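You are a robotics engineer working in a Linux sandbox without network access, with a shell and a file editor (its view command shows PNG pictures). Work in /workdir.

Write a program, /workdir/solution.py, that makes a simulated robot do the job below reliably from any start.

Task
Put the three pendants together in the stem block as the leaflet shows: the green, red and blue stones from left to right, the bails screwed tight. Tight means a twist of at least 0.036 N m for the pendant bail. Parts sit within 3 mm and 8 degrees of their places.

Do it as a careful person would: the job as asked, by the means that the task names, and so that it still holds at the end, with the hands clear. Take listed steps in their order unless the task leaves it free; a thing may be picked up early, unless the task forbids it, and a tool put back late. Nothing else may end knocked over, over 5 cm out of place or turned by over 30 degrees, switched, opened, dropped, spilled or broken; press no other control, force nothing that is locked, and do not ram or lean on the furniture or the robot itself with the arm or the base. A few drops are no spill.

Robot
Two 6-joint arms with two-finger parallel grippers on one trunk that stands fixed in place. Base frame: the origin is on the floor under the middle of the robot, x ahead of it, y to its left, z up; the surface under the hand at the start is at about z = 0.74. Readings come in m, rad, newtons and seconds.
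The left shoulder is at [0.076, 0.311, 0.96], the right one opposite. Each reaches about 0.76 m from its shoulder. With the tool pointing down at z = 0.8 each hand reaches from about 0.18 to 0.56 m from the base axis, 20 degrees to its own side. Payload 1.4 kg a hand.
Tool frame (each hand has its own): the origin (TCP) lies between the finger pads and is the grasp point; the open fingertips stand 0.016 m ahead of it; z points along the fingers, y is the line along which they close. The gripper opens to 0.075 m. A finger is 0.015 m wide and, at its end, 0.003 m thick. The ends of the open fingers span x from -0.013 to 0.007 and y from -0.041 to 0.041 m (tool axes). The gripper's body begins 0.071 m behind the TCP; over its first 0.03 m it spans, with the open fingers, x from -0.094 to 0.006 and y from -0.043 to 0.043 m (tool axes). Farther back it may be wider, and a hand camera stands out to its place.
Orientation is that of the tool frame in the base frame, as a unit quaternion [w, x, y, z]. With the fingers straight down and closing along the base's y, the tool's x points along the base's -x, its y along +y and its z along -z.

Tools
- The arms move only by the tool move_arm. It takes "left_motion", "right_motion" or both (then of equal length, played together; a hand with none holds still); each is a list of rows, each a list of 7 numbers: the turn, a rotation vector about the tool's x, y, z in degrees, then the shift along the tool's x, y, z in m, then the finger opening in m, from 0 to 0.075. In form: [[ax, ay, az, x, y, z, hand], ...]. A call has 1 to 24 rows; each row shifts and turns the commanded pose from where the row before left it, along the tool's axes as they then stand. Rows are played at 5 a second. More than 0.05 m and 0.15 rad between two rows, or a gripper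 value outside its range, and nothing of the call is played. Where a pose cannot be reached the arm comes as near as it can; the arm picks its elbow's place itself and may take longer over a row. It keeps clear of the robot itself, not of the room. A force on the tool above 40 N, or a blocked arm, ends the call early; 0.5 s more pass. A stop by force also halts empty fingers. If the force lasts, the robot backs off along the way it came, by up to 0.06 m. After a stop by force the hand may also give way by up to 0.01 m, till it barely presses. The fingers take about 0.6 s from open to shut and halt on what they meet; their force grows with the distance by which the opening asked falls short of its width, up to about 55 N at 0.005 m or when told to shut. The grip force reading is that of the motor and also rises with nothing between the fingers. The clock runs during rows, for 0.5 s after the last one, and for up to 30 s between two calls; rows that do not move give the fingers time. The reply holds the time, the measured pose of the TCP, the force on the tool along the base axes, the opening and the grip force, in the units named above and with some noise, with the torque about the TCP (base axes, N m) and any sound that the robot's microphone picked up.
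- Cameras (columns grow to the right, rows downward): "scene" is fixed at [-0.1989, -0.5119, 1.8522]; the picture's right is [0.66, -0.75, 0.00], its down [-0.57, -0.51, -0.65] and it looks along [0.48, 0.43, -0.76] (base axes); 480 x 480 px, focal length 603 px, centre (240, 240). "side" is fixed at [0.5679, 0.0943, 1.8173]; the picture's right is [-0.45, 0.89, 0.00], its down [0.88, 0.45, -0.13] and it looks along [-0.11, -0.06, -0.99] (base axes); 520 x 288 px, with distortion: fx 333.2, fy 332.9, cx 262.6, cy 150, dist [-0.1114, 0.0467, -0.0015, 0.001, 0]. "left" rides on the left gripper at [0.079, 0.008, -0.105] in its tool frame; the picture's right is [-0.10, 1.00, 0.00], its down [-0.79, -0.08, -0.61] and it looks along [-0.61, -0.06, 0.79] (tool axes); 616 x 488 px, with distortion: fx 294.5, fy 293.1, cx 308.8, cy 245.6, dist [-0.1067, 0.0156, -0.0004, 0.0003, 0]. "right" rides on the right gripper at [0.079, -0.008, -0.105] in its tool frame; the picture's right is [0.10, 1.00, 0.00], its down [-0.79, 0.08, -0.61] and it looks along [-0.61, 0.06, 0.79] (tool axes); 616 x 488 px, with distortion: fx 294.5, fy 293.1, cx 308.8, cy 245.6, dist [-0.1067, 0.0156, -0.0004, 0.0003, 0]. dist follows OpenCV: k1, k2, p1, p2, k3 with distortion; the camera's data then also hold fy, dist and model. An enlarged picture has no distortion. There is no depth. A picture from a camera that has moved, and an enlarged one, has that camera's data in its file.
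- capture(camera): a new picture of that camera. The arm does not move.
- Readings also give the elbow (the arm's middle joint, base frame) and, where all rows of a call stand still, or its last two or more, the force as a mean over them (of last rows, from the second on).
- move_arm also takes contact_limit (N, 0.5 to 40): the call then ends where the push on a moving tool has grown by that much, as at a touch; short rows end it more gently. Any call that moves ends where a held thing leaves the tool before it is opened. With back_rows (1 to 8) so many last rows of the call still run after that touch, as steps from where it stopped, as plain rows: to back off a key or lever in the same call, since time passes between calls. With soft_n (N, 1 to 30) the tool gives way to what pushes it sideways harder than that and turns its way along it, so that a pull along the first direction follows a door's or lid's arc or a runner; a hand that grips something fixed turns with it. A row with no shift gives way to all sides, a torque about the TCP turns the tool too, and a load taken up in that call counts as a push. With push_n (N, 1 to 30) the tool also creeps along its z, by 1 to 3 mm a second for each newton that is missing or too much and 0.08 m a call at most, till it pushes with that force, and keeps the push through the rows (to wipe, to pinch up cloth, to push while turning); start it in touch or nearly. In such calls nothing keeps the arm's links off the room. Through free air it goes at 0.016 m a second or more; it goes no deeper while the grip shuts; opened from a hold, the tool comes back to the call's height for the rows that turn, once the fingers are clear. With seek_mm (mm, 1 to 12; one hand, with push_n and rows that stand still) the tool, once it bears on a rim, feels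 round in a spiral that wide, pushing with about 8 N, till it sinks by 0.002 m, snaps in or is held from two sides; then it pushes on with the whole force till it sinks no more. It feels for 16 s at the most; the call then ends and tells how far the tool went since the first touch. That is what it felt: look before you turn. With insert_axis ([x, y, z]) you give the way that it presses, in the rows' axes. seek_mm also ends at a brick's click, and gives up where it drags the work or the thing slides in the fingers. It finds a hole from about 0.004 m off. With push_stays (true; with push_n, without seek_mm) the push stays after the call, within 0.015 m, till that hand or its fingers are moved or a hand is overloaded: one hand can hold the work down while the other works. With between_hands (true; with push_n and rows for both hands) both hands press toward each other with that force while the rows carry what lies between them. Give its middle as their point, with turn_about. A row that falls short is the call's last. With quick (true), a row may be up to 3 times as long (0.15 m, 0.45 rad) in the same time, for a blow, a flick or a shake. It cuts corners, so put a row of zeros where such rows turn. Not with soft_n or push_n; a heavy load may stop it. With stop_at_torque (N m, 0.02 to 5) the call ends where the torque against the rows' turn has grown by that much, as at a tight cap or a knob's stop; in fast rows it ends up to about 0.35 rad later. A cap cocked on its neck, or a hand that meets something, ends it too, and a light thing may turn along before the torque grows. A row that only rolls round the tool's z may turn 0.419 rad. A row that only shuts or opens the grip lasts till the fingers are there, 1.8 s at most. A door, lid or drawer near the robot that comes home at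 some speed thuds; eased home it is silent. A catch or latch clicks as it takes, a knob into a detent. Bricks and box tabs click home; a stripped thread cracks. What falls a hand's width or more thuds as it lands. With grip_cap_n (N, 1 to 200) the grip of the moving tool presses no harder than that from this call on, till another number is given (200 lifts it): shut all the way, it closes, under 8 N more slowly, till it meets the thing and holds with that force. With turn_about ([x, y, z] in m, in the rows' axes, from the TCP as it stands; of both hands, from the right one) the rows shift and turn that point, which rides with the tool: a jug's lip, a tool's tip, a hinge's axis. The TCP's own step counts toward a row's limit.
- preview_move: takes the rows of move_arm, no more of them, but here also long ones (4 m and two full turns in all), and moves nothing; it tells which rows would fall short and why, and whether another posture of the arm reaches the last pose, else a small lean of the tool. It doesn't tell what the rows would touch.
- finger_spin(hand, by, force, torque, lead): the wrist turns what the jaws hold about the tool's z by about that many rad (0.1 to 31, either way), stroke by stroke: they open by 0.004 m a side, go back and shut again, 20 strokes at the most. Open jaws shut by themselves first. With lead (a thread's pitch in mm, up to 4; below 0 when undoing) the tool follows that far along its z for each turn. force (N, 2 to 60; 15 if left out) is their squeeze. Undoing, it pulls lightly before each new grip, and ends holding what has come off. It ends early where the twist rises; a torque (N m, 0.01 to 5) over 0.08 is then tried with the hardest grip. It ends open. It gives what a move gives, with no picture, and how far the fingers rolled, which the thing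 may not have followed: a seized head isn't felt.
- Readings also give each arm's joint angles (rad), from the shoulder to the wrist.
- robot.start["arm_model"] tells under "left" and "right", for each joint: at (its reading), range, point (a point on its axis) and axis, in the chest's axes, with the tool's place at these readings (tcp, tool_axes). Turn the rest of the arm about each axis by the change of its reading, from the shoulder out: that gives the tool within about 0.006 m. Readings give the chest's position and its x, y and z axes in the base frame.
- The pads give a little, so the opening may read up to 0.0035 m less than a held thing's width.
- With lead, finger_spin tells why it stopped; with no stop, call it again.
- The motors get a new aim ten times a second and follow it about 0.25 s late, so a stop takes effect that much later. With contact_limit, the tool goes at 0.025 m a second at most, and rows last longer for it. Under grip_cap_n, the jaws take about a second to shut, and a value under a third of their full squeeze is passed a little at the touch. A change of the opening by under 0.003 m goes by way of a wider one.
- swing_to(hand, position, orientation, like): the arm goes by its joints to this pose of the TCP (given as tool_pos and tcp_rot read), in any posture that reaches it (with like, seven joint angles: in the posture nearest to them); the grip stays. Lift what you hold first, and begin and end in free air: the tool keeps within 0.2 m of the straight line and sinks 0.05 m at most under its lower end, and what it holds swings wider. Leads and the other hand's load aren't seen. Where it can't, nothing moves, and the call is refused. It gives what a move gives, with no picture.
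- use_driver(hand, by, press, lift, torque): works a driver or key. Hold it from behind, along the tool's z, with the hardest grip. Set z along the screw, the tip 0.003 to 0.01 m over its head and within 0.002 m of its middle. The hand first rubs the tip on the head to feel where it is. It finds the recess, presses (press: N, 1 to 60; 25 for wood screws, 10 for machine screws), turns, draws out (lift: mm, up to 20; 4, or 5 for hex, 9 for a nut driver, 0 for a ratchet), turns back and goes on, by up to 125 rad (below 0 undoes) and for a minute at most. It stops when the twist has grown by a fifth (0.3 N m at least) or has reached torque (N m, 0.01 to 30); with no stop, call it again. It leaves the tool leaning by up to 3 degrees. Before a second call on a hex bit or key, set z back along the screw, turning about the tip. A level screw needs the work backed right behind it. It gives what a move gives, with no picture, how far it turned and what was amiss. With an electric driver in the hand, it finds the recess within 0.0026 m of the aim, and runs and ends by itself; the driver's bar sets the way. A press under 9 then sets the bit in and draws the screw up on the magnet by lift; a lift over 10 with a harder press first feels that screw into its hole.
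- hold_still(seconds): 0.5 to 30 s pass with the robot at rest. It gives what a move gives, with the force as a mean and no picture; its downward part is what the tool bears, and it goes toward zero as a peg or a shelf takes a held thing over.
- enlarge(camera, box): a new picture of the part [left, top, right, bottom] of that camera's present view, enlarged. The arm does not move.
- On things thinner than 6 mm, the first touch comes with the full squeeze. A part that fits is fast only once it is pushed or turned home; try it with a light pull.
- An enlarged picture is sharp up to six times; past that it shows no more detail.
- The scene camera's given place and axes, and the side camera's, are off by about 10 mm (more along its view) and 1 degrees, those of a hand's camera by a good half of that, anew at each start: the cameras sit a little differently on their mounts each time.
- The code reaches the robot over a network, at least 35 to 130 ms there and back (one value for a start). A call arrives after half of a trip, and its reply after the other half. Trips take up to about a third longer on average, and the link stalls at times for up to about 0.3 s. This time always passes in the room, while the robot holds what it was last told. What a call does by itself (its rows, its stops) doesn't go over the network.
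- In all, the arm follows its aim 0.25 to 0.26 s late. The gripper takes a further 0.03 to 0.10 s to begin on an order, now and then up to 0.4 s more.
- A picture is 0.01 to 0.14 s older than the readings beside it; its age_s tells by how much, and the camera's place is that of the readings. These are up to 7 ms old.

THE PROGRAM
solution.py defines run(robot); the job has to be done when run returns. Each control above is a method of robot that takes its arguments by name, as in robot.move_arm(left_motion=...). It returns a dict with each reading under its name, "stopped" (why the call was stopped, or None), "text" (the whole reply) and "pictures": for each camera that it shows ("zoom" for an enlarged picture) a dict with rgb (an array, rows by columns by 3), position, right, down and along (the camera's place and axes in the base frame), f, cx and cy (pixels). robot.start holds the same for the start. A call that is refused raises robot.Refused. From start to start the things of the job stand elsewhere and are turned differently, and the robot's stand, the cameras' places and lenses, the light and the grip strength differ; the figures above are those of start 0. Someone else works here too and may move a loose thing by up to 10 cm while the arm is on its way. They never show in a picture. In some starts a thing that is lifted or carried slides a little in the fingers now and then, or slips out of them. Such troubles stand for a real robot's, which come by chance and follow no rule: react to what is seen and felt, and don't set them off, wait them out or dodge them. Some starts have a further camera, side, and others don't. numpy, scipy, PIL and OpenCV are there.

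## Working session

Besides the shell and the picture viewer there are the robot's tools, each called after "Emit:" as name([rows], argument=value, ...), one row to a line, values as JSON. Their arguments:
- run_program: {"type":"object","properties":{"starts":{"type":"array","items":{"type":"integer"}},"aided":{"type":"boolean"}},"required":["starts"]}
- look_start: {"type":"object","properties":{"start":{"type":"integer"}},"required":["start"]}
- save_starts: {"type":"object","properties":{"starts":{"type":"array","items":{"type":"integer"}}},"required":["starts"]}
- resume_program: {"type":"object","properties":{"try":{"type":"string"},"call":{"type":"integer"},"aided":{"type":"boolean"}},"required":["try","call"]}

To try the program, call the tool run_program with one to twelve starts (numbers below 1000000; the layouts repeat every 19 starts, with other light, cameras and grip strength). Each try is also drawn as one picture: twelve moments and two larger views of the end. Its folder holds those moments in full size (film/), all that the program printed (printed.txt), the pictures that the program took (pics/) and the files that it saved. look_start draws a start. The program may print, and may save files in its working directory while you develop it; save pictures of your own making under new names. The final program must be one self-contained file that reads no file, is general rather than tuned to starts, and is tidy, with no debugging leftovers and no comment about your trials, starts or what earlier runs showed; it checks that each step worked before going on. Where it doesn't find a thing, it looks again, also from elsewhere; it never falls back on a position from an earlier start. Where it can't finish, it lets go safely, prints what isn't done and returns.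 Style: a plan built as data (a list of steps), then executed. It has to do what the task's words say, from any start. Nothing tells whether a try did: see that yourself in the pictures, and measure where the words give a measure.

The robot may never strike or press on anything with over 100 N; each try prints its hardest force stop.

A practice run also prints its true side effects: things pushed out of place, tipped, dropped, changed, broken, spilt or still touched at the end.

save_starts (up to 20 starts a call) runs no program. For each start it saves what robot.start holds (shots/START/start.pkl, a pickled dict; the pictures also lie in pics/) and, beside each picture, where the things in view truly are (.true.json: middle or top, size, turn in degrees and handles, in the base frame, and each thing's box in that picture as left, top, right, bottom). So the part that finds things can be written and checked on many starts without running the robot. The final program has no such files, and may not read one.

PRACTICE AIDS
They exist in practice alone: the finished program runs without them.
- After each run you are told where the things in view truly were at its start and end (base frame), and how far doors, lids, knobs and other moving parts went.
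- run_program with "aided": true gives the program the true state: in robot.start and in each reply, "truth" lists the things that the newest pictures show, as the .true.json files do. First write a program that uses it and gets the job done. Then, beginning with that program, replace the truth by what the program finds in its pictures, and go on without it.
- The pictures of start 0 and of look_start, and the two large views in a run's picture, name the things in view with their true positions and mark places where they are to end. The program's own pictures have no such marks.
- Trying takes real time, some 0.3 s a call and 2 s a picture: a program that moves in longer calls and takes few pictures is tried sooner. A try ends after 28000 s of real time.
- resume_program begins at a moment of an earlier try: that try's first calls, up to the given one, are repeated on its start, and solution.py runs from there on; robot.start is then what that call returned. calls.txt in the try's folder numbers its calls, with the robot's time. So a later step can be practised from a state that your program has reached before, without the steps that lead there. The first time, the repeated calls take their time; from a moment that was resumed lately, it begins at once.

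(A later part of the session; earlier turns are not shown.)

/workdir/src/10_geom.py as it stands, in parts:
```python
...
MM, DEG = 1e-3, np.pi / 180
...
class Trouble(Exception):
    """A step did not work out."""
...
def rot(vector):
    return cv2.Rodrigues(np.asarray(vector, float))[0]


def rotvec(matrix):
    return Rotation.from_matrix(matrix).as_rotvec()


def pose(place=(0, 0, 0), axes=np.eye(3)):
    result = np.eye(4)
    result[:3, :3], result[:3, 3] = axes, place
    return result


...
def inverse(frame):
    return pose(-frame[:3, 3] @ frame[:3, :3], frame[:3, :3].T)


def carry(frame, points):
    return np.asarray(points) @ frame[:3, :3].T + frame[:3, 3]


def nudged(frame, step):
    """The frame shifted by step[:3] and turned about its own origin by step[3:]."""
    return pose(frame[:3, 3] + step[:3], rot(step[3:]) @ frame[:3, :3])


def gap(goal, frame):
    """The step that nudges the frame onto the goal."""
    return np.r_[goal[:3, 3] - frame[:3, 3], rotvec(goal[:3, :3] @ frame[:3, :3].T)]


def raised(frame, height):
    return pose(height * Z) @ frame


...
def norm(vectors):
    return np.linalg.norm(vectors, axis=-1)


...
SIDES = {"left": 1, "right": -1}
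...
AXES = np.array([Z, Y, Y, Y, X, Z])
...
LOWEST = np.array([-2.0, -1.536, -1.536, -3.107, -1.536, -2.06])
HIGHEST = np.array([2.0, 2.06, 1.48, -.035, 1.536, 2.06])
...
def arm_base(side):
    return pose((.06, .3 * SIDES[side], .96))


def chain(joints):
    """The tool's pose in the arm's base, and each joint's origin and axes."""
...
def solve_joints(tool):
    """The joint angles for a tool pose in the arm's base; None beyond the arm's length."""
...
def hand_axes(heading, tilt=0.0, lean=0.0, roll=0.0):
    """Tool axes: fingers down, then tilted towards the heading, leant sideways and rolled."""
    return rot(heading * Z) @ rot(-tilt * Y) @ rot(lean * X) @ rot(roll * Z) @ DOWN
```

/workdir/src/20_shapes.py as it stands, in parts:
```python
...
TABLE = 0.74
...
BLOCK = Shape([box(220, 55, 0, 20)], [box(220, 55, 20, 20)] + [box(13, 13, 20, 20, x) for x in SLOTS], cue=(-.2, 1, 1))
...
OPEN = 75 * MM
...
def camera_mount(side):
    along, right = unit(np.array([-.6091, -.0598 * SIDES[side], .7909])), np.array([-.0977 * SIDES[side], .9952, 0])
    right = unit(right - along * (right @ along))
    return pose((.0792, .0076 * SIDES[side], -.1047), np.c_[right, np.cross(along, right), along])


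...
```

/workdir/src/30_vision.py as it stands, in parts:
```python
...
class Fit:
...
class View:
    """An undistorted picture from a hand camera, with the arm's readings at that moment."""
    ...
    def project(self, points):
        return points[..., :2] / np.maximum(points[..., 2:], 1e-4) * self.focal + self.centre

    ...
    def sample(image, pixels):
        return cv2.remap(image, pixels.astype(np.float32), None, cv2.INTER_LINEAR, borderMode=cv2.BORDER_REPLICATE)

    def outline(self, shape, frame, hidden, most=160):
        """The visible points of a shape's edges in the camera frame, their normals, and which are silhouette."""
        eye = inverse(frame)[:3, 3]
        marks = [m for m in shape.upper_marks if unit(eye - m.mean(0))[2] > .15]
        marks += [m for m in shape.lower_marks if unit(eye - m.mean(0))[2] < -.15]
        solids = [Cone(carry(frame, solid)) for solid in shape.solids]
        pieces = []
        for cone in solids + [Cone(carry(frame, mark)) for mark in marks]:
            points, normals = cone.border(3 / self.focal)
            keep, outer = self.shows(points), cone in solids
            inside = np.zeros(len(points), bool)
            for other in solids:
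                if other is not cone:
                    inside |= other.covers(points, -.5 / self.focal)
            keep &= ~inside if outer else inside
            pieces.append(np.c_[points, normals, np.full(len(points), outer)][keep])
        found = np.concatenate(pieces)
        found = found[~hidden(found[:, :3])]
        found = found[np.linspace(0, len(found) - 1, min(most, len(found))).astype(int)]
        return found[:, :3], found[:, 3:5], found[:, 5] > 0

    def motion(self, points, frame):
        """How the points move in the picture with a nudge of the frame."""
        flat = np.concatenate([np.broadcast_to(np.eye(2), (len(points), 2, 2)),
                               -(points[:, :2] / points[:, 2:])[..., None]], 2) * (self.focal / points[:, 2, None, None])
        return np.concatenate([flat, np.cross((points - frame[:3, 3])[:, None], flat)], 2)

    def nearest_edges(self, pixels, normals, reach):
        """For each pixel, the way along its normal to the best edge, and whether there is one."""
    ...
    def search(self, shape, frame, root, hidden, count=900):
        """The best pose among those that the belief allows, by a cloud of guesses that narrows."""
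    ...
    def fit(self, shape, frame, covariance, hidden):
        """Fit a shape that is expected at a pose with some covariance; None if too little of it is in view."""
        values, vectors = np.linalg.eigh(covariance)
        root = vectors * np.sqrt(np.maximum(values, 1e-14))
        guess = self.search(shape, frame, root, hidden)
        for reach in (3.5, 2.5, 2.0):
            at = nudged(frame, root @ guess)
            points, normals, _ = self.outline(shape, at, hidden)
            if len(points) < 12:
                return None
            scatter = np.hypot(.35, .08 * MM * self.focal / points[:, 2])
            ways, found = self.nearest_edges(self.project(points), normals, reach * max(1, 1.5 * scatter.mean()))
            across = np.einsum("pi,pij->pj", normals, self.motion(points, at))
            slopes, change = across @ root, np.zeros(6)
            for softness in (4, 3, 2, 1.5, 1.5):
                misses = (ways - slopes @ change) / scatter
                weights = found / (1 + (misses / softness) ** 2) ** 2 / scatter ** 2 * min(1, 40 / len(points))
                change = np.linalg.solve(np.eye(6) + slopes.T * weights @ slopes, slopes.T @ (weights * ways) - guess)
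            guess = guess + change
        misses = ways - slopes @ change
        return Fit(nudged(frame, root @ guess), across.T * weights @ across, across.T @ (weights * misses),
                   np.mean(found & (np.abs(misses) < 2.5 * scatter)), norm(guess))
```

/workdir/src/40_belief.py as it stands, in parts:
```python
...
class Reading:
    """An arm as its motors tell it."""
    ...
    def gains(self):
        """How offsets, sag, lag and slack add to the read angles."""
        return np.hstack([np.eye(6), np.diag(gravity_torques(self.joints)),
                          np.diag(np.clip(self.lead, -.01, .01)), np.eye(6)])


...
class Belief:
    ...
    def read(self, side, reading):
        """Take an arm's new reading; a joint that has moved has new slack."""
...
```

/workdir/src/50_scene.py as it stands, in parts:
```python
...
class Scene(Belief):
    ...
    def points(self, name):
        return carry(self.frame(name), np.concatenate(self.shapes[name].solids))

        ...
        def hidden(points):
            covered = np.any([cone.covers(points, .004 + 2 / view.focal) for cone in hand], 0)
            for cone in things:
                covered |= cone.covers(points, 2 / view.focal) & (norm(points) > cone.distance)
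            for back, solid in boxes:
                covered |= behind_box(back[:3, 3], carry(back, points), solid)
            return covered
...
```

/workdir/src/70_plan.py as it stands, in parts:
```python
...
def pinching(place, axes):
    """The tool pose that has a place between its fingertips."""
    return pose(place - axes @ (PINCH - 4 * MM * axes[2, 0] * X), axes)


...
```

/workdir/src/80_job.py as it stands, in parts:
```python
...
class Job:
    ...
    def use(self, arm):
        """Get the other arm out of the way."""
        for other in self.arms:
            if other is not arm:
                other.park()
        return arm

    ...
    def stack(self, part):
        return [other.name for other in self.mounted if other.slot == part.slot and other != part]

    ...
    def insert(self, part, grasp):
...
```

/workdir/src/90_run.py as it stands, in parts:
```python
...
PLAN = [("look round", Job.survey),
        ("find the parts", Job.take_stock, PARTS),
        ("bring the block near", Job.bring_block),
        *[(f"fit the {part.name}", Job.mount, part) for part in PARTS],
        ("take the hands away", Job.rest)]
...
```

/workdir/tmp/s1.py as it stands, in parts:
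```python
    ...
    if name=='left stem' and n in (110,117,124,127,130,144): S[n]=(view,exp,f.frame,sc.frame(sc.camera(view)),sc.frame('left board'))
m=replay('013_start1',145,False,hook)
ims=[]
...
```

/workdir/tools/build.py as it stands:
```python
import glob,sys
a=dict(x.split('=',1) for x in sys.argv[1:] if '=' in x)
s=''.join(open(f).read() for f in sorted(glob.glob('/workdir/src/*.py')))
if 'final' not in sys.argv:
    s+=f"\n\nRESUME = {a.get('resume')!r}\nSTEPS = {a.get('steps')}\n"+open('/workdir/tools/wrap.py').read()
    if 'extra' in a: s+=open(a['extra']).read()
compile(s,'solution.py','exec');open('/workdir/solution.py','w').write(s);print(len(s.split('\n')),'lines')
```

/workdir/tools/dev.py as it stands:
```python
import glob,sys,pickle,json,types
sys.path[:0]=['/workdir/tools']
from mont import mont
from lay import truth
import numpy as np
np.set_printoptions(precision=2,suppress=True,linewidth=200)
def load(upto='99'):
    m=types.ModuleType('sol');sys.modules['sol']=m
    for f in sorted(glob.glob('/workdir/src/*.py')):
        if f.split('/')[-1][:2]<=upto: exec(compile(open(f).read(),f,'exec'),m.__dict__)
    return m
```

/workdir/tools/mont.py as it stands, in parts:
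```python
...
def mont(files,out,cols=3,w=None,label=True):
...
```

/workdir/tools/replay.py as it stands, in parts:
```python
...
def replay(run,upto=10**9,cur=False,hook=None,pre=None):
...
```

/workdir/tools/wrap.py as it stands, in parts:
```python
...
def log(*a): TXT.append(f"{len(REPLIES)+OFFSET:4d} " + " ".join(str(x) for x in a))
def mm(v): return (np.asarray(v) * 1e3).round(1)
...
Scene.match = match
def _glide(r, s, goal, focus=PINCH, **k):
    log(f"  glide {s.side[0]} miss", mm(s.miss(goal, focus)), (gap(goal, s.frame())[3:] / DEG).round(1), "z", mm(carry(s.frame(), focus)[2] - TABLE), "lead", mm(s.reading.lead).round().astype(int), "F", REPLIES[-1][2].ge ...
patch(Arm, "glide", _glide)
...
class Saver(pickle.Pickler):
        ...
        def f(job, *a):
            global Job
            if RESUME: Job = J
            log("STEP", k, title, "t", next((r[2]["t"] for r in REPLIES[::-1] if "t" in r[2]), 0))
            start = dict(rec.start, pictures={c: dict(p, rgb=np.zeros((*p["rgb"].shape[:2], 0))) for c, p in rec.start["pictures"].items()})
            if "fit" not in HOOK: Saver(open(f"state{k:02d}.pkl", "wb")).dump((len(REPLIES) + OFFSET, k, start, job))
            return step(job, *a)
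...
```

View /workdir/tmp/m.png

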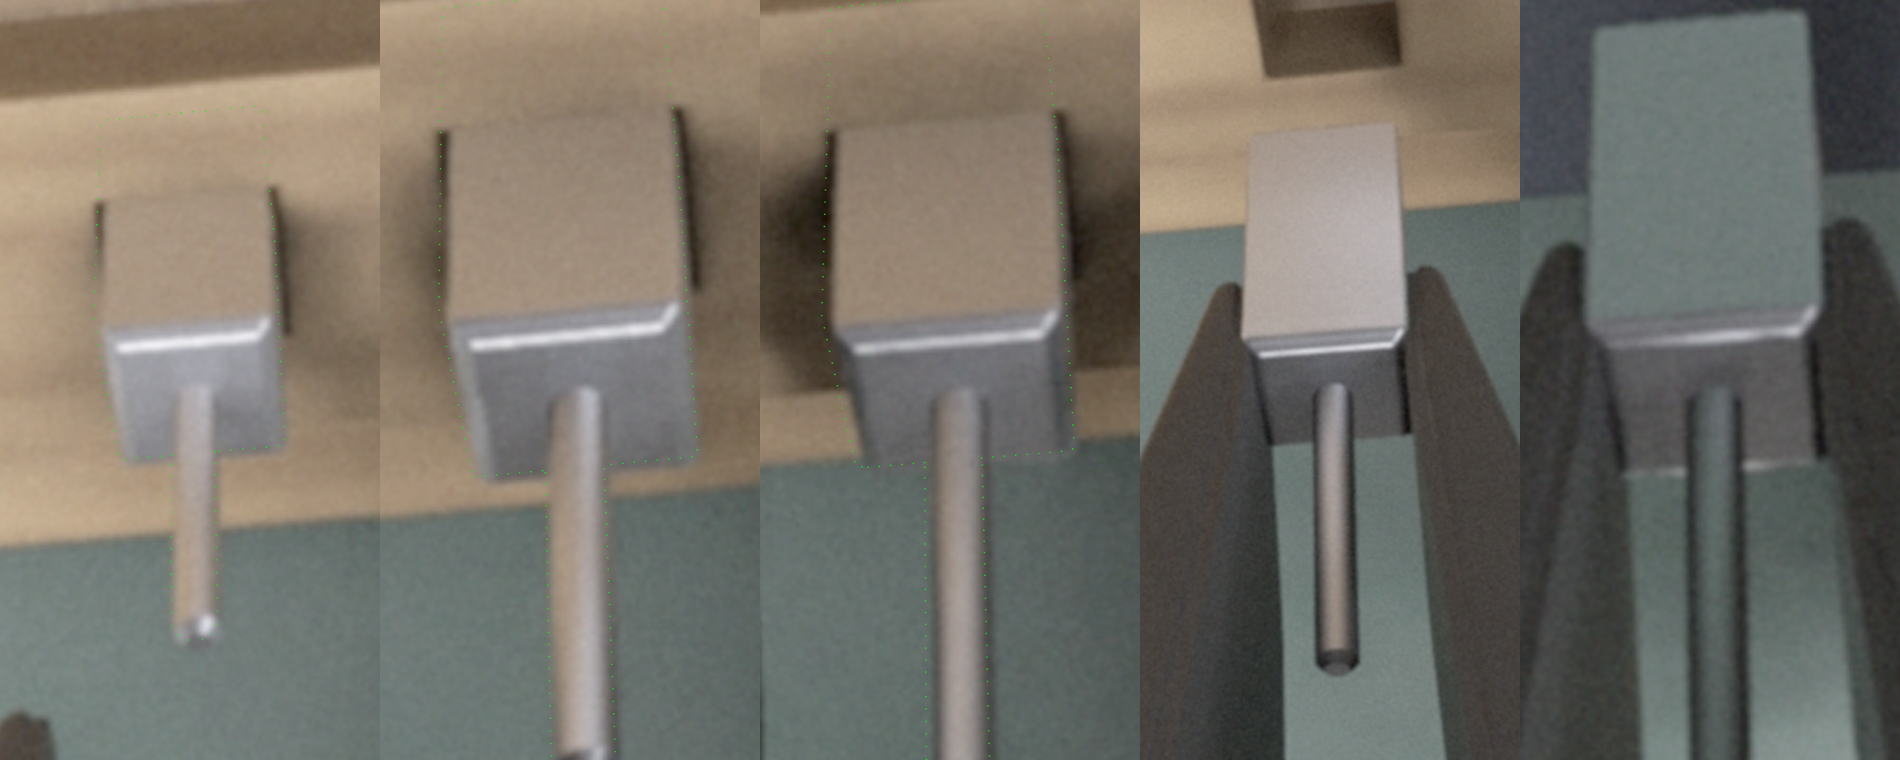

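```bash
cd /workdir && cp -r src old/src_v1 && cat > src/60_arm.py <<'E'


# ---------------------------------------------------------------- moving an arm

FRICTION = np.array([4, 12, 9, 8, 6, 5]) * 1e-3
PINCH = np.array([.4, 0, 12]) * MM
CRUISE = TABLE + .11


def bearing(side, place):
    """The direction from an arm's base to a place."""
    x, y = (place - arm_base(side)[:3, 3])[:2]
    return np.arctan2(y, x)


class Arm:
    """An arm, steered in the scene's frame. Each joint's command leads it by what its friction holds back."""

    def __init__(self, robot, scene, side):
        self.robot, self.scene, self.side = robot, scene, side
        self.tool, self.eye = (side, "tool"), (side, "camera")
        self.opening, self.in_step, self.parked = OPEN, False, False
        self.leads = np.array([-FRICTION, FRICTION])
        self.note(robot.start)

    def note(self, reply, command=None):
        """Take in a reply. Without a command, or after a stop, the motors' aim is only roughly known."""
        sign = SIDES[self.side]
        angles = np.delete(reply[f"{self.side}_joint angles"], 2) - np.pi / 2 * np.array([0, 0, 1, 1, 1, 0])
        joints = angles * (-sign, 1, 1, 1, sign, sign)
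        tool, origins, turns = chain(joints)
        slopes = np.cross(np.einsum("jab,jb->ja", turns, AXES), tool[:3, 3] - origins).T
        joints += np.linalg.pinv(slopes) @ (reply[f"{self.side}_tool_pos"] - (arm_base(self.side) @ tool)[:3, 3])
        self.command = joints if command is None or reply["stopped"] else command
        self.in_step &= self.command is command
        self.reading = Reading(joints, self.command - joints, reply[f"{self.side}_gripper_width"])
        self.scene.read(self.side, self.reading)

    def frame(self):
        self.scene.read(self.side, self.reading)
        return self.scene.frame(self.tool)

    def joints_for(self, goal, margin=0.0, lead=np.zeros(6)):
        """The angles that the motors read with the tool at a pose; None if it is out of reach."""
        values = self.scene.values
        true = joints = solve_joints(inverse(values[self.side, "base"]) @ goal @ inverse(values[self.tool]))
        if true is None:
            return None
        for _ in range(1 if margin else 3):
            joints = true - Reading(joints, lead, 0).gains() @ values[self.side, "joints"]
        return joints if ((joints > LOWEST + margin) & (joints < HIGHEST - margin)).all() else None

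    def joints_near(self, goal, lead=np.zeros(6)):
        """The angles for a pose, with the fingers tilted outwards as far as it takes to reach it."""
        hinge = rot(bearing(self.side, goal[:3, 3]) * Z) @ Y
        for tilt in np.arange(0, 60, 2) * DEG:
            joints = self.joints_for(nudged(goal, np.r_[0, 0, 0, -tilt * hinge]), lead=lead)
            if joints is not None:
                return joints
        raise Trouble(f"the {self.side} arm cannot reach {goal[:3, 3].round(3)}")

    def play(self, commands, pace=.03, rest=1, **options):
        """Go through a list of joint commands."""
        path = [chain(self.command)[0]]
        for start, end in itertools.pairwise([self.command, *commands]):
            way = gap(chain(end)[0], path[-1])
            count = int(np.ceil(max(norm(way[:3]) / pace, norm(way[3:]) / .11) - 1e-6))
            path += [chain(joints)[0] for joints in np.linspace(start, end, count + 1)[1:]]
        steps = [inverse(here) @ there for here, there in itertools.pairwise(path)] + rest * [np.eye(4)]
        rows = [np.r_[rotvec(step[:3, :3]) / DEG, step[:3, 3], self.opening].tolist() for step in steps]
        for first in range(0, len(rows), 24):
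            reply = self.robot.move_arm(**{f"{self.side}_motion": rows[first:first + 24]}, **options)
            self.note(reply, commands[-1])
            self.parked = False
            if reply["stopped"]:
                raise Trouble(f"the {self.side} arm stopped: {reply['stopped']}")

    def grip(self, opening, force=200):
        self.opening = opening
        self.play([self.command], rest=2, grip_cap_n=force)

    def swing(self, goal):
        """A wide move through free air; it also makes the motors' aim known."""
        command = self.joints_near(goal)
        aim = arm_base(self.side) @ chain(command)[0]
        turn = Rotation.from_matrix(aim[:3, :3]).as_quat()[[3, 0, 1, 2]]
        reply = self.robot.swing_to(hand=self.side, position=aim[:3, 3].tolist(), orientation=turn.tolist())
        self.in_step, self.parked = True, False
        self.note(reply, command)

    def travel(self, goal):
        """Up, over and down to a pose."""
        if self.frame()[2, 3] < CRUISE - .01:
            self.glide(raised(self.frame(), CRUISE - self.frame()[2, 3]), pace=.02)
        if not self.in_step:
            self.swing(raised(self.frame(), .02))
        start, first = self.frame(), self.reading.joints
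        over = raised(goal, max(0, CRUISE - goal[2, 3]))
        last = self.joints_near(over)
        ends, route = [chain(joints)[0][:3, 3] for joints in (first, last)], [first]
        for share in np.linspace(0, 1, 3 + int(norm(over[:3, 3] - start[:3, 3]) / .028))[1:]:
            between = first + share * (last - first)
            straight = solve_joints(pose(ends[0] + share * (ends[1] - ends[0]), chain(between)[0][:3, :3]))
            route.append(straight if straight is not None and ((straight > LOWEST) & (straight < HIGHEST)).all() else between)
        drop = over[2, 3] - goal[2, 3]
        route += [self.joints_near(raised(goal, height)) for height in np.arange(0, drop, .02)[::-1]]
        lead, commands = self.reading.lead, []
        for before, joints in itertools.pairwise(route):
            lead = np.clip(lead + 4 * (joints - before), -FRICTION, FRICTION)
            commands.append(joints + lead)
        self.play(commands, rest=2)

    def glide(self, *goals, pace=.008, **options):
        """Straight moves from pose to pose; gives how far the joints had to turn for the last one."""
        here, lead, commands = self.frame(), self.reading.lead, []
        for goal in goals:
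            way, turned = gap(goal, here), self.joints_near(goal) - self.joints_near(here)
            lead = np.where(np.abs(turned) > .003, np.where(turned > 0, self.leads[1], self.leads[0]), lead)
            commands += [self.joints_near(nudged(here, share * way), lead) + lead
                         for share in np.linspace(0, 1, 2 + int(norm(way[:3]) / .016))]
            here = goal
        self.play(commands, pace, **options)
        return turned

    def miss(self, goal, focus=PINCH):
        return carry(goal, focus) - carry(self.frame(), focus)

    def approach(self, goal, focus=PINCH, tolerance=.5 * MM):
        """Come down on a pose by the same short stroke, learning the joints' friction, till a point on the tool is in place."""
        aside = rot(bearing(self.side, goal[:3, 3]) * Z) @ (0, 2.5 * MM, 10 * MM)
        for _ in range(5):
            if norm(gap(goal, self.frame())[3:]) < 1.2 * DEG:
                goal = pose(self.miss(goal, focus)) @ self.frame()
            turned = self.glide(pose(aside) @ goal, goal)
            used = np.array([turned < -.003, turned > .003])
            self.leads += used * np.clip(.7 * (self.reading.lead - self.leads), -.005, .005)
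            if norm(self.miss(goal, focus) * (1, 1, .5)) < tolerance:
                return

    def shift(self, way, pace=.004):
        """Move the motors' aim on by a straight step, leaving the leads as they are."""
        here = self.frame()
        self.play([self.command + self.joints_near(pose(way) @ here) - self.joints_near(here)], pace)

    def park(self):
        if not self.parked:
            sign = SIDES[self.side]
            self.travel(pose((.25, .42 * sign, .95), hand_axes(.5 * sign)))
            self.parked = True

    def look(self, points=None, margin=.02):
        """A view from the hand's camera, whole or enlarged on some points."""
        lens = self.robot.start["pictures"][self.side]
        size = np.array(lens["rgb"].shape[1::-1])
        middle = half = size / 2
        if points is not None:
            seen = carry(inverse(self.frame() @ self.scene.values[self.eye]), points)
            flat = seen[:, :2] / seen[:, 2:]
            pixels = flat / (1 + .107 * norm(flat)[:, None] ** 2) * lens["f"] + (lens["cx"], lens["cy"])
            extent = np.ptp(pixels, axis=0) + 2 * margin * lens["f"] / seen[:, 2].mean()
            half = half * np.clip((extent / size).max(), 1 / 5, 1)
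            middle = np.clip((pixels.min(0) + pixels.max(0)) / 2, half, size - half)
        reply = self.robot.enlarge(camera=self.side, box=np.r_[middle - half, middle + half].round().astype(int).tolist())
        picture = reply["pictures"]["zoom"]
        axes = Rotation.from_matrix(np.c_[picture["right"], picture["down"], picture["along"]]).as_matrix()
        joints = solve_joints(inverse(arm_base(self.side)) @ pose(picture["position"], axes) @ inverse(camera_mount(self.side)))
        self.reading = Reading(joints, self.command - joints, self.reading.opening)
        return View(picture, self.side, self.reading)
E
python - <<'E'
s=open('/workdir/tools/wrap.py').read()
s=s.replace('''def _glide(r, s, goal, focus=PINCH, **k):
''','''def _glide(r, s, *goals, **k):
    goal = goals[-1]; focus = sys._getframe(2).f_locals.get("focus", PINCH)
''')
open('/workdir/tools/wrap.py','w').write(s)
E
cat > tmp/x1.py <<'E'
def exp(job):
    rg=np.random.default_rng(1)
    for arm in job.arms: arm.park()
    for arm in job.arms:
        job.use(arm)
        for k in range(4):
            p=np.array([.31+rg.uniform(-.02,.02),(-.07,0,.07,0)[k],.84])
            g=pinching(p,hand_axes(bearing(arm.side,p)+rg.uniform(-.7,.7),rg.uniform(0,.45)))
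            arm.travel(raised(g,.03))
            log("GOAL",k)
            arm.approach(g,tolerance=0)
            a=carry(arm.frame(),PINCH)
            arm.shift(-.0035*Z); b=carry(arm.frame(),PINCH)
            arm.shift(-.007*Z); c=carry(arm.frame(),PINCH)
            log("DRIFT",mm(b-a),mm(c-a))
PLAN[:]=[("exp",exp)]
E
python tools/build.py extra=tmp/x1.py
```

```text
1394 lines
```

Emit:
run_program(starts=[1,2,9])

```text
start 1: the program ran to its end; ended at 150 s after 70 calls; force stops 0; side effects: none; picture: runs/017_start1/film.png
truly, at the start (base frame, m): stem block middle [0.535, 0.009, 0.75], turned -118.0 degrees; pendant stem middle [0.595, 0.34, 0.774], turned -90.0 degrees; pierced dome middle [0.53, 0.34, 0.765], turned -90.0 degrees; green stone bead middle [0.591, 0.152, 0.746], turned 122.0 degrees; pierced dome middle [0.554, -0.198, 0.767], turned -98.0 degrees; pendant stem middle [0.595, 0.27, 0.774], turned -90.0 degrees; pierced dome middle [0.53, 0.27, 0.765], turned -90.0 degrees; red stone bead middle [0.481, 0.4, 0.746], turned 105.0 degrees; pierced dome middle [0.544, -0.267, 0.767], turned -98.0 degrees; pendant stem middle [0.595, 0.2, 0.774], turned -90.0 degrees; pierced dome middle [0.53, 0.2, 0.765], turned -90.0 degrees; blue stone bead middle [0.555, 0.388, 0.746], turned -13.0 degrees; pierced dome middle [0.534, -0.336, 0.767], turned -98.0 degrees; pendant bail middle [0.506, -0.204, 0.761], turned 8.0 degrees; pendant bail middle [0.452, -0.214, 0.761], turned 30.0 degrees; pendant bail middle [0.499, -0.287, 0.761], turned -120.0 degrees
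truly, at the end (base frame, m): stem block middle [0.535, 0.009, 0.75], turned -118.0 degrees; pendant stem middle [0.595, 0.34, 0.774], turned -90.0 degrees; pierced dome middle [0.53, 0.34, 0.765], turned -90.0 degrees; pierced dome middle [0.554, -0.198, 0.767], turned -98.0 degrees; pendant stem middle [0.595, 0.27, 0.774], turned -90.0 degrees; pierced dome middle [0.53, 0.27, 0.765], turned -90.0 degrees; red stone bead middle [0.481, 0.4, 0.746], turned 105.0 degrees; pierced dome middle [0.544, -0.267, 0.767], turned -98.0 degrees; pendant stem middle [0.595, 0.2, 0.774], turned -90.0 degrees; pierced dome middle [0.53, 0.2, 0.765], turned -90.0 degrees; blue stone bead middle [0.555, 0.388, 0.746], turned -13.0 degrees; pierced dome middle [0.534, -0.336, 0.767], turned -98.0 degrees; pendant bail middle [0.506, -0.204, 0.761], turned 8.0 degrees; pendant bail middle [0.452, -0.214, 0.761], turned 30.0 degrees; pendant bail middle [0.499, -0.287, 0.761], turned -120.0 degrees; dome board middle [0.504, -0.261, 0.756], turned -98.0 degrees

start 2: the program ran to its end; ended at 152 s after 70 calls; force stops 0; side effects: none; picture: runs/017_start2/film.png
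truly, at the start (base frame, m): stem block middle [0.493, 0.011, 0.75], turned -84.0 degrees; pendant stem middle [0.595, 0.34, 0.774], turned -90.0 degrees; pierced dome middle [0.53, 0.34, 0.765], turned -90.0 degrees; green stone bead middle [0.619, 0.135, 0.746], turned 34.0 degrees; pierced dome middle [0.563, -0.178, 0.767], turned -88.0 degrees; pendant stem middle [0.595, 0.27, 0.774], turned -90.0 degrees; pierced dome middle [0.53, 0.27, 0.765], turned -90.0 degrees; red stone bead middle [0.429, 0.094, 0.746], turned 46.0 degrees; pierced dome middle [0.565, -0.248, 0.767], turned -88.0 degrees; pendant stem middle [0.595, 0.2, 0.774], turned -90.0 degrees; pierced dome middle [0.53, 0.2, 0.765], turned -90.0 degrees; blue stone bead middle [0.416, 0.228, 0.746], turned -115.0 degrees; pierced dome middle [0.567, -0.318, 0.767], turned -88.0 degrees; pendant bail middle [0.444, -0.119, 0.746], turned 0.0 degrees; pendant bail middle [0.373, -0.208, 0.752], turned 165.0 degrees; pendant bail middle [0.377, -0.28, 0.752], turned 37.0 degrees
truly, at the end (base frame, m): stem block middle [0.493, 0.011, 0.75], turned -84.0 degrees; pendant stem middle [0.595, 0.34, 0.774], turned -90.0 degrees; pierced dome middle [0.53, 0.34, 0.765], turned -90.0 degrees; green stone bead middle [0.619, 0.135, 0.746], turned 34.0 degrees; pierced dome middle [0.563, -0.178, 0.767], turned -88.0 degrees; pendant stem middle [0.595, 0.27, 0.774], turned -90.0 degrees; pierced dome middle [0.53, 0.27, 0.765], turned -90.0 degrees; red stone bead middle [0.429, 0.094, 0.746], turned 46.0 degrees; pierced dome middle [0.565, -0.248, 0.767], turned -88.0 degrees; pendant stem middle [0.595, 0.2, 0.774], turned -90.0 degrees; pierced dome middle [0.53, 0.2, 0.765], turned -90.0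 degrees; blue stone bead middle [0.416, 0.228, 0.746], turned -115.0 degrees; pierced dome middle [0.567, -0.318, 0.767], turned -88.0 degrees; pendant bail middle [0.444, -0.119, 0.746], turned 0.0 degrees; pendant bail middle [0.373, -0.208, 0.752], turned 165.0 degrees; pendant bail middle [0.377, -0.28, 0.752], turned 37.0 degrees

start 9: the program ran to its end; ended at 149 s after 70 calls; force stops 0; side effects: none; picture: runs/017_start9/film.png
truly, at the start (base frame, m): stem block middle [0.437, -0.021, 0.75], turned 148.0 degrees; pendant stem middle [0.595, 0.34, 0.774], turned -90.0 degrees; pierced dome middle [0.53, 0.34, 0.765], turned -90.0 degrees; green stone bead middle [0.655, 0.3, 0.746], turned -126.0 degrees; pierced dome middle [0.57, -0.18, 0.767], turned -90.0 degrees; pendant stem middle [0.595, 0.27, 0.774], turned -90.0 degrees; pierced dome middle [0.53, 0.27, 0.765], turned -90.0 degrees; red stone bead middle [0.523, -0.022, 0.746], turned 55.0 degrees; pierced dome middle [0.57, -0.25, 0.767], turned -90.0 degrees; pendant stem middle [0.595, 0.2, 0.774], turned -90.0 degrees; pierced dome middle [0.53, 0.2, 0.765], turned -90.0 degrees; blue stone bead middle [0.413, 0.183, 0.746], turned 171.0 degrees; pierced dome middle [0.57, -0.32, 0.767], turned -90.0 degrees; pendant bail middle [0.432, -0.183, 0.761], turned 46.0 degrees; pendant bail middle [0.408, -0.277, 0.752], turned -169.0 degrees; pendant bail middle [0.555, -0.379, 0.752], turned 152.0 degrees
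truly, at the end (base frame, m): stem block middle [0.437, -0.021, 0.75], turned 148.0 degrees; pendant stem middle [0.595, 0.34, 0.774], turned -90.0 degrees; pierced dome middle [0.53, 0.34, 0.765], turned -90.0 degrees; green stone bead middle [0.655, 0.3, 0.746], turned -126.0 degrees; pierced dome middle [0.57, -0.18, 0.767], turned -90.0 degrees; pendant stem middle [0.595, 0.27, 0.774], turned -90.0 degrees; pierced dome middle [0.53, 0.27, 0.765], turned -90.0 degrees; red stone bead middle [0.523, -0.022, 0.746], turned 55.0 degrees; pierced dome middle [0.57, -0.25, 0.767], turned -90.0 degrees; pendant stem middle [0.595, 0.2, 0.774], turned -90.0 degrees; pierced dome middle [0.53, 0.2, 0.765], turned -90.0 degrees; blue stone bead middle [0.413, 0.183, 0.746], turned 171.0 degrees; pierced dome middle [0.57, -0.32, 0.767], turned -90.0 degrees; pendant bail middle [0.432, -0.183, 0.761], turned 46.0 degrees; pendant bail middle [0.408, -0.277, 0.752], turned -169.0 degrees; pendant bail middle [0.555, -0.379, 0.752], turned 152.0 degrees
```

```bash
cd /workdir && python - <<'E'
import re,numpy as np
for s in (1,2,9):
    row=[]
    for l in open(f'runs/017_start{s}/log.txt'):
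        if 'GOAL' in l: row=[]
        m=re.search(r'glide . miss \[(.*?)\]',l)
        if m: v=np.array(m.group(1).split(),float);row.append(f"{np.hypot(*v[:2]):.1f}/{v[2]:+.1f}")
        if 'DRIFT' in l: print(s,' '.join(row),l[10:].strip())
E
sed -n 3,22p runs/017_start2/log.txt | cut -c1-140
```

```text
1 1.4/+0.8 0.8/-0.9 0.4/+2.6 0.6/-1.9 0.6/+1.5 [ 0.3 -0.3 -2.6] [ -0.5   0.2 -10.3]
1 1.0/-1.0 1.4/+1.1 0.8/-2.0 1.0/-0.7 0.9/+0.9 [ 0.4 -0.4 -3.7] [ -0.   -0.5 -10.3]
1 0.8/+0.6 0.4/-0.3 0.9/+0.5 1.3/+0.0 0.6/-0.4 [-0.4 -0.  -4.7] [ -0.2  -0.2 -10.9]
1 0.9/+0.4 0.6/-0.7 0.9/+1.0 1.1/-1.5 0.5/+0.2 [ 0.3 -0.3 -4. ] [ -0.8  -0.1 -11. ]
1 0.9/+1.1 0.8/+0.3 1.1/+1.1 1.1/-0.6 1.9/-1.2 [ 0.3  0.  -4.5] [ -0.3  -0.4 -11.8]
1 0.4/-0.2 0.2/-0.6 0.8/+0.2 0.9/+0.5 0.4/-1.1 [-0.9 -1.  -5.1] [ -0.1   0.  -11.6]
1 0.9/+1.0 0.4/+0.5 0.4/-0.5 1.6/+1.0 1.3/-0.8 [-0.2 -0.5 -3.1] [-0.   0.2 -9.9]
1 0.8/+0.3 1.4/-0.7 1.4/-0.7 1.2/+0.7 0.1/+0.3 [ 0.2  0.1 -3.1] [ -0.2   0.3 -10.3]
2 1.2/-1.3 2.9/+5.0 1.8/+1.4 0.5/-0.8 0.9/+0.1 [-0.1 -0.3 -3.4] [ -0.2   0.3 -11.8]
2 1.1/+0.0 0.4/-0.4 0.3/+0.3 0.5/+1.1 1.2/-0.4 [-0.8  0.8 -4.4] [ -1.2   0.7 -11.4]
2 1.4/+0.6 1.5/+0.1 1.8/+1.4 2.0/+0.4 0.2/-1.2 [ 0.2  0.1 -3.9] [ -0.2   0.2 -10.9]
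2 0.9/-0.6 1.1/-0.1 1.4/-0.9 0.1/+0.4 0.4/+0.1 [-0.3  0.4 -3.4] [ -1.2   0.4 -10.5]
2 0.9/+1.3 0.4/-0.7 0.8/+0.4 0.3/-0.0 1.2/+0.8 [ 0.8 -0.6 -3.5] [ 0.2 -0.8 -9.9]
2 0.5/-0.1 0.9/-0.3 1.1/-2.2 0.8/+1.6 0.9/-0.5 [-0.1 -0.6 -4.9] [  0.7  -0.2 -10.6]
2 1.0/+1.0 0.9/-0.3 0.6/+0.1 1.6/+0.2 0.6/-0.7 [-0.7 -1.4 -4. ] [  1.4  -1.4 -10.7]
2 0.3/+0.4 1.2/+0.9 0.9/+0.9 1.2/-1.0 1.3/+0.0 [-0.4 -0.7 -4.8] [ -0.1  -0.3 -10.7]
9 0.1/+0.2 0.9/+1.2 1.1/+2.6 0.9/-2.1 0.9/+2.1 [-0.1  0.2 -4.1] [ 0.8 -1.7 -6.5]
9 1.0/-2.7 1.5/-0.4 1.6/-1.6 0.7/-0.5 1.3/+1.3 [-0.1 -0.2 -2.8] [-0.6  0.5 -9.8]
9 2.3/-1.1 1.9/+0.5 1.2/+0.1 1.5/-0.1 0.9/+0.6 [-0.4  0.  -3.2] [ -0.2   0.5 -10.2]
9 2.7/-0.9 0.8/-0.1 1.6/-1.3 1.5/+1.2 0.1/-1.3 [-0.2  0.3 -4. ] [ -1.1  -1.4 -10.8]
9 0.7/+0.8 1.0/+0.2 0.8/+0.2 1.1/+0.4 1.4/-0.8 [ 0.   0.2 -4.7] [ -0.3   1.  -12. ]
9 2.3/-0.3 0.6/-0.2 1.6/+0.8 0.6/-0.4 1.1/-0.7 [ 0.6 -1.1 -5.1] [  0.2  -1.3 -11.3]
9 0.3/+1.1 0.3/+0.1 1.0/+0.6 2.0/-0.7 1.1/-0.6 [ 0.1 -1.1 -4.6] [  0.7  -1.5 -12.3]
9 1.8/+0.9 0.5/+1.1 0.3/-0.6 0.8/+0.1 1.0/-1.4 [-0.5 -0.7 -5.2] [ -0.6  -0.1 -11.6]
   4   travel r [ 250. -420.  950.] tilt 0 miss [0.3 0.2 1.3] w 75.0
   5   travel l [310.4 -70.  882. ] tilt 4 miss [ 1.6 -1.8 -1.1] w 75.0
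   5 GOAL 0
   6   glide l miss [-1.1  0.4 -1.3] [ 0.2  0.2 -0.1] z 101.4 lead [-5 14 12 -8  1  5] F [-0.8, 0.0, 1.4]
   7   glide l miss [ 2.9 -0.5  5. ] [-0.3 -0.2  0.1] z 95.0 lead [-2 12 -7  5  1  3] F [-1.8, 1.5, 0.1]
   8   glide l miss [ 1.2 -1.3  1.4] [-0.1  0.   0.1] z 98.6 lead [ -2  18 -11   7   0   5] F [1.0, -1.4, 0.8]
   9   glide l miss [-0.2 -0.5 -0.8] [-0.2 -0.1  0.1] z 100.9 lead [-3 14  9 -7  1  7] F [-0.5, -0.3, 1.5]
  10   glide l miss [-0.4 -0.8  0.1] [-0.1 -0.2 -0.1] z 100.0 lead [-4 12 10 -8  2  7] F [0.8, -1.0, 0.9]
  12 DRIFT [-0.1 -0.3 -3.4] [ -0.2   0.3 -11.8]
  13   travel l [327.4   1.  882. ] tilt 11 miss [ 0.5 -0.3  2.8] w 75.0
  13 GOAL 1
  14   glide l miss [-0.4 -1.   0. ] [ 0.   0.  -0.2] z 100.1 lead [-5 15  4 -4 -6  5] F [0.4, 0.3, 1.4]
  15   glide l miss [ 0.4 -0.  -0.4] [ 0.2 -0.3 -0.1] z 100.5 lead [-6 16  6 -6 -1  4] F [-0.4, 0.0, 1.8]
  16   glide l miss [-0.3  0.1  0.3] [ 0.   0.  -0.1] z 99.8 lead [-6 14  6 -5  0  4] F [0.0, 0.9, 1.3]
  17   glide l miss [0.2 0.5 1.1] [-0.1 -0.1 -0.1] z 99.0 lead [-5 10  9 -6 -1  2] F [1.6, -2.4, 1.6]
  18   glide l miss [ 0.5  1.1 -0.4] [0.2 0.1 0.2] z 100.5 lead [-3 13  7 -3 -1  3] F [0.7, 0.3, 1.8]
  20 DRIFT [-0.8  0.8 -4.4] [ -1.2   0.7 -11.4]
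  21   travel l [322.   71.2 882. ] tilt 14 miss [1.6 0.6 2.9] w 75.0
  21 GOAL 2
  22   glide l miss [-0.8 -1.1  0.6] [-0.4 -0.1 -0.1] z 99.6 lead [ -5   7  13 -10   5   5] F [0.6, -0.1, 1.4]
```

```bash
cd /workdir && cat > tmp/s2.py <<'E'
import sys;sys.path.insert(0,'/workdir/tools')
from replay import *
ims=[]
def hook(m,n,sc,view,name,exp,f):
    if 'stone' in name or 'bail' in name:
        c=view.project(f.frame[:3,3]);r=int(.016*view.focal/f.frame[2,3]);c=c.astype(int)
        im=np.clip(255*(view.rgb/255)**.8,0,255).astype(np.uint8)[max(0,c[1]-r):c[1]+r,max(0,c[0]-r):c[0]+r]
        ims.append(cv2.resize(im,(300,300),interpolation=cv2.INTER_CUBIC))
for r,u in (('013_start1',68),('013_start9',72)): replay(r,u,False,hook)
mont(ims,'/workdir/tmp/m.png',6)
E
python tmp/s2.py
```

```text
(no output)
```

View /workdir/tmp/m.png

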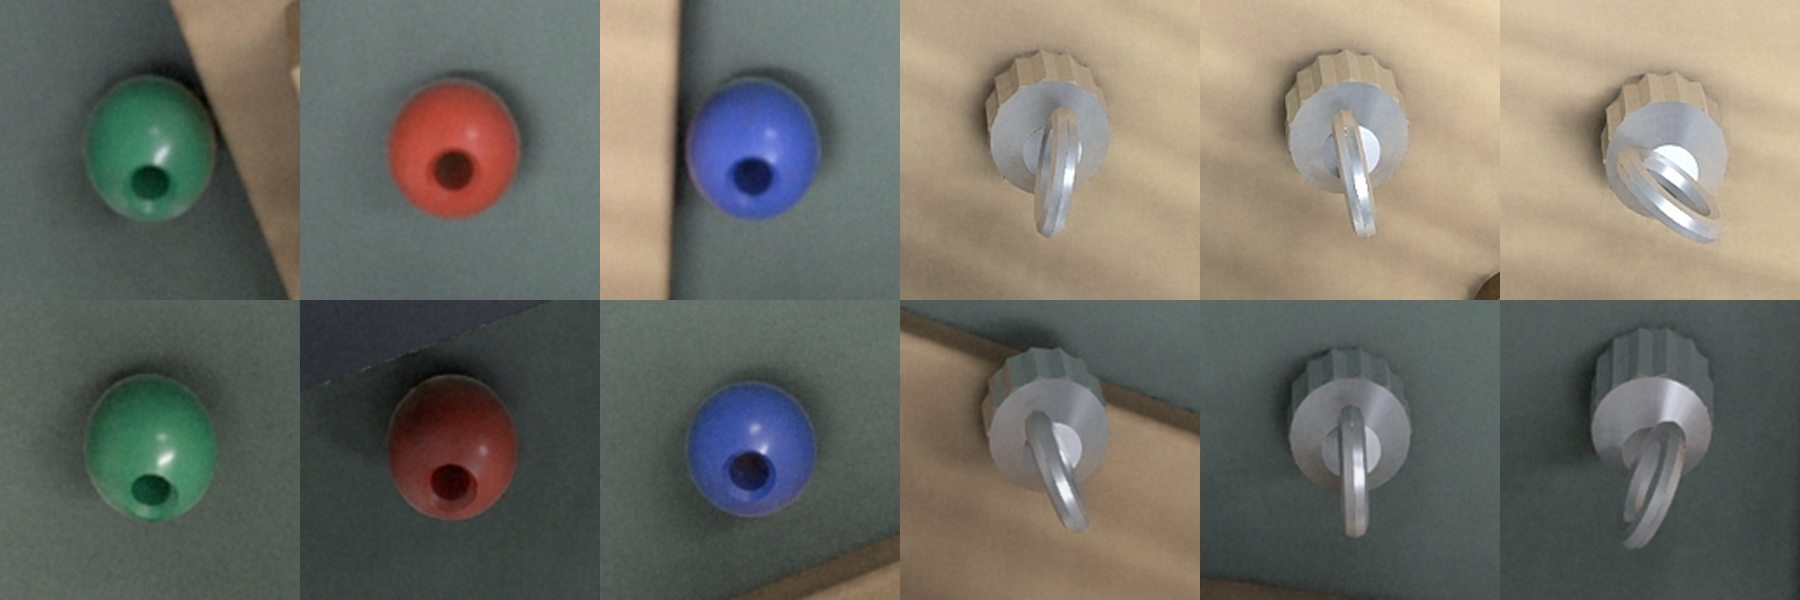

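```bash
cd /workdir && python - <<'E'
import re
p='/workdir/src/30_vision.py';s=open(p).read()
s=s.replace('''        found = np.concatenate(pieces)
        found = found[~hidden(found[:, :3])]
        found = found[np.linspace(0, len(found) - 1, min(most, len(found))).astype(int)]
        return found[:, :3], found[:, 3:5], found[:, 5] > 0
''','''        found = np.concatenate(pieces)
        found = found[~hidden(found[:, :3])]
        if len(found) > most:
            rarity = np.cumsum(np.exp(8 * found[:, 3:5] @ found[::3, 3:5].T).sum(1).clip(3000) ** -.8)
            found = found[np.unique(np.searchsorted(rarity, np.linspace(0, rarity[-1], most, endpoint=False)))]
        return found[:, :3], found[:, 3:5], found[:, 5] > 0
''')
a=s.index('        guess = self.search(shape, frame, root, hidden)')
s=s[:a]+'''        guess = self.search(shape, frame, root, hidden)
        for reach in (3.5, 2.5, 2.0):
            at = nudged(frame, root @ guess)
            points, normals, outer = self.outline(shape, at, hidden)
            if len(points) < 12:
                return None
            scatter = np.hypot(.35, .08 * MM * self.focal / points[:, 2])
            ways, found = self.nearest_edges(self.project(points), normals, reach * max(1, 1.5 * scatter.mean()))
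            across = np.einsum("pi,pij->pj", normals, self.motion(points, at))
            slopes, change = across @ root, np.zeros(6)
            for softness in (4, 3, 2, 1.5, 1.5):
                misses = (ways - slopes @ change) / scatter
                trust = found / (1 + (misses / softness) ** 2) ** 2 / scatter ** 2 * min(1, 40 / len(points))
                swell = trust * outer * scatter  # blur and sheen may widen or narrow a whole silhouette
                weights = np.diag(trust) - np.outer(swell, swell) / (1 + swell @ scatter)
                change = np.linalg.solve(np.eye(6) + slopes.T @ weights @ slopes, slopes.T @ weights @ ways - guess)
            guess = guess + change
        misses = ways - slopes @ change
        return Fit(nudged(frame, root @ guess), across.T @ weights @ across, across.T @ weights @ misses,
                   np.mean(found & (np.abs(misses) < 2.5 * scatter)), norm(guess))
'''
open(p,'w').write(s)
E
cat > tmp/s3.py <<'E'
import sys;sys.path.insert(0,'/workdir/tools')
from replay import *
import matplotlib
E
python -c "import matplotlib" ; cat > tmp/s3.py <<'E'
import sys;sys.path.insert(0,'/workdir/tools')
from replay import *
ims=[]
def hook(m,n,sc,view,name,exp,f):
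    if name=='block' and n in (70,77,106,130,137,171):
        g=np.stack(np.meshgrid(np.arange(-.118,.118,.000125),np.arange(-.034,.034,.000125)),-1)
        P=m.carry(f.frame,np.dstack([g,np.full(g.shape[:2],.02)]))
        im=view.sample(view.rgb,view.project(P));im=np.clip(255*(im/160)**.8,0,255).astype(np.uint8)
        for b in m.BLOCK.upper_marks:
            lo,hi=((b[:,:2].min(0)-g[0,0])/.000125).round().astype(int),((b[:,:2].max(0)-g[0,0])/.000125).round().astype(int)
            im[lo[1]:hi[1]:8,[lo[0],hi[0]]]=(0,255,0);im[[lo[1],hi[1]],lo[0]:hi[0]:8]=(0,255,0)
        if n in (77,106,130): ims.append(im)
replay('013_start1',131,False,hook)
mont(ims,'/workdir/tmp/m.png',1)
E
python tmp/s3.py
```

```text
Traceback (most recent call last):
  File "<string>", line 1, in <module>
    import matplotlib
ModuleNotFoundError: No module named 'matplotlib'
```

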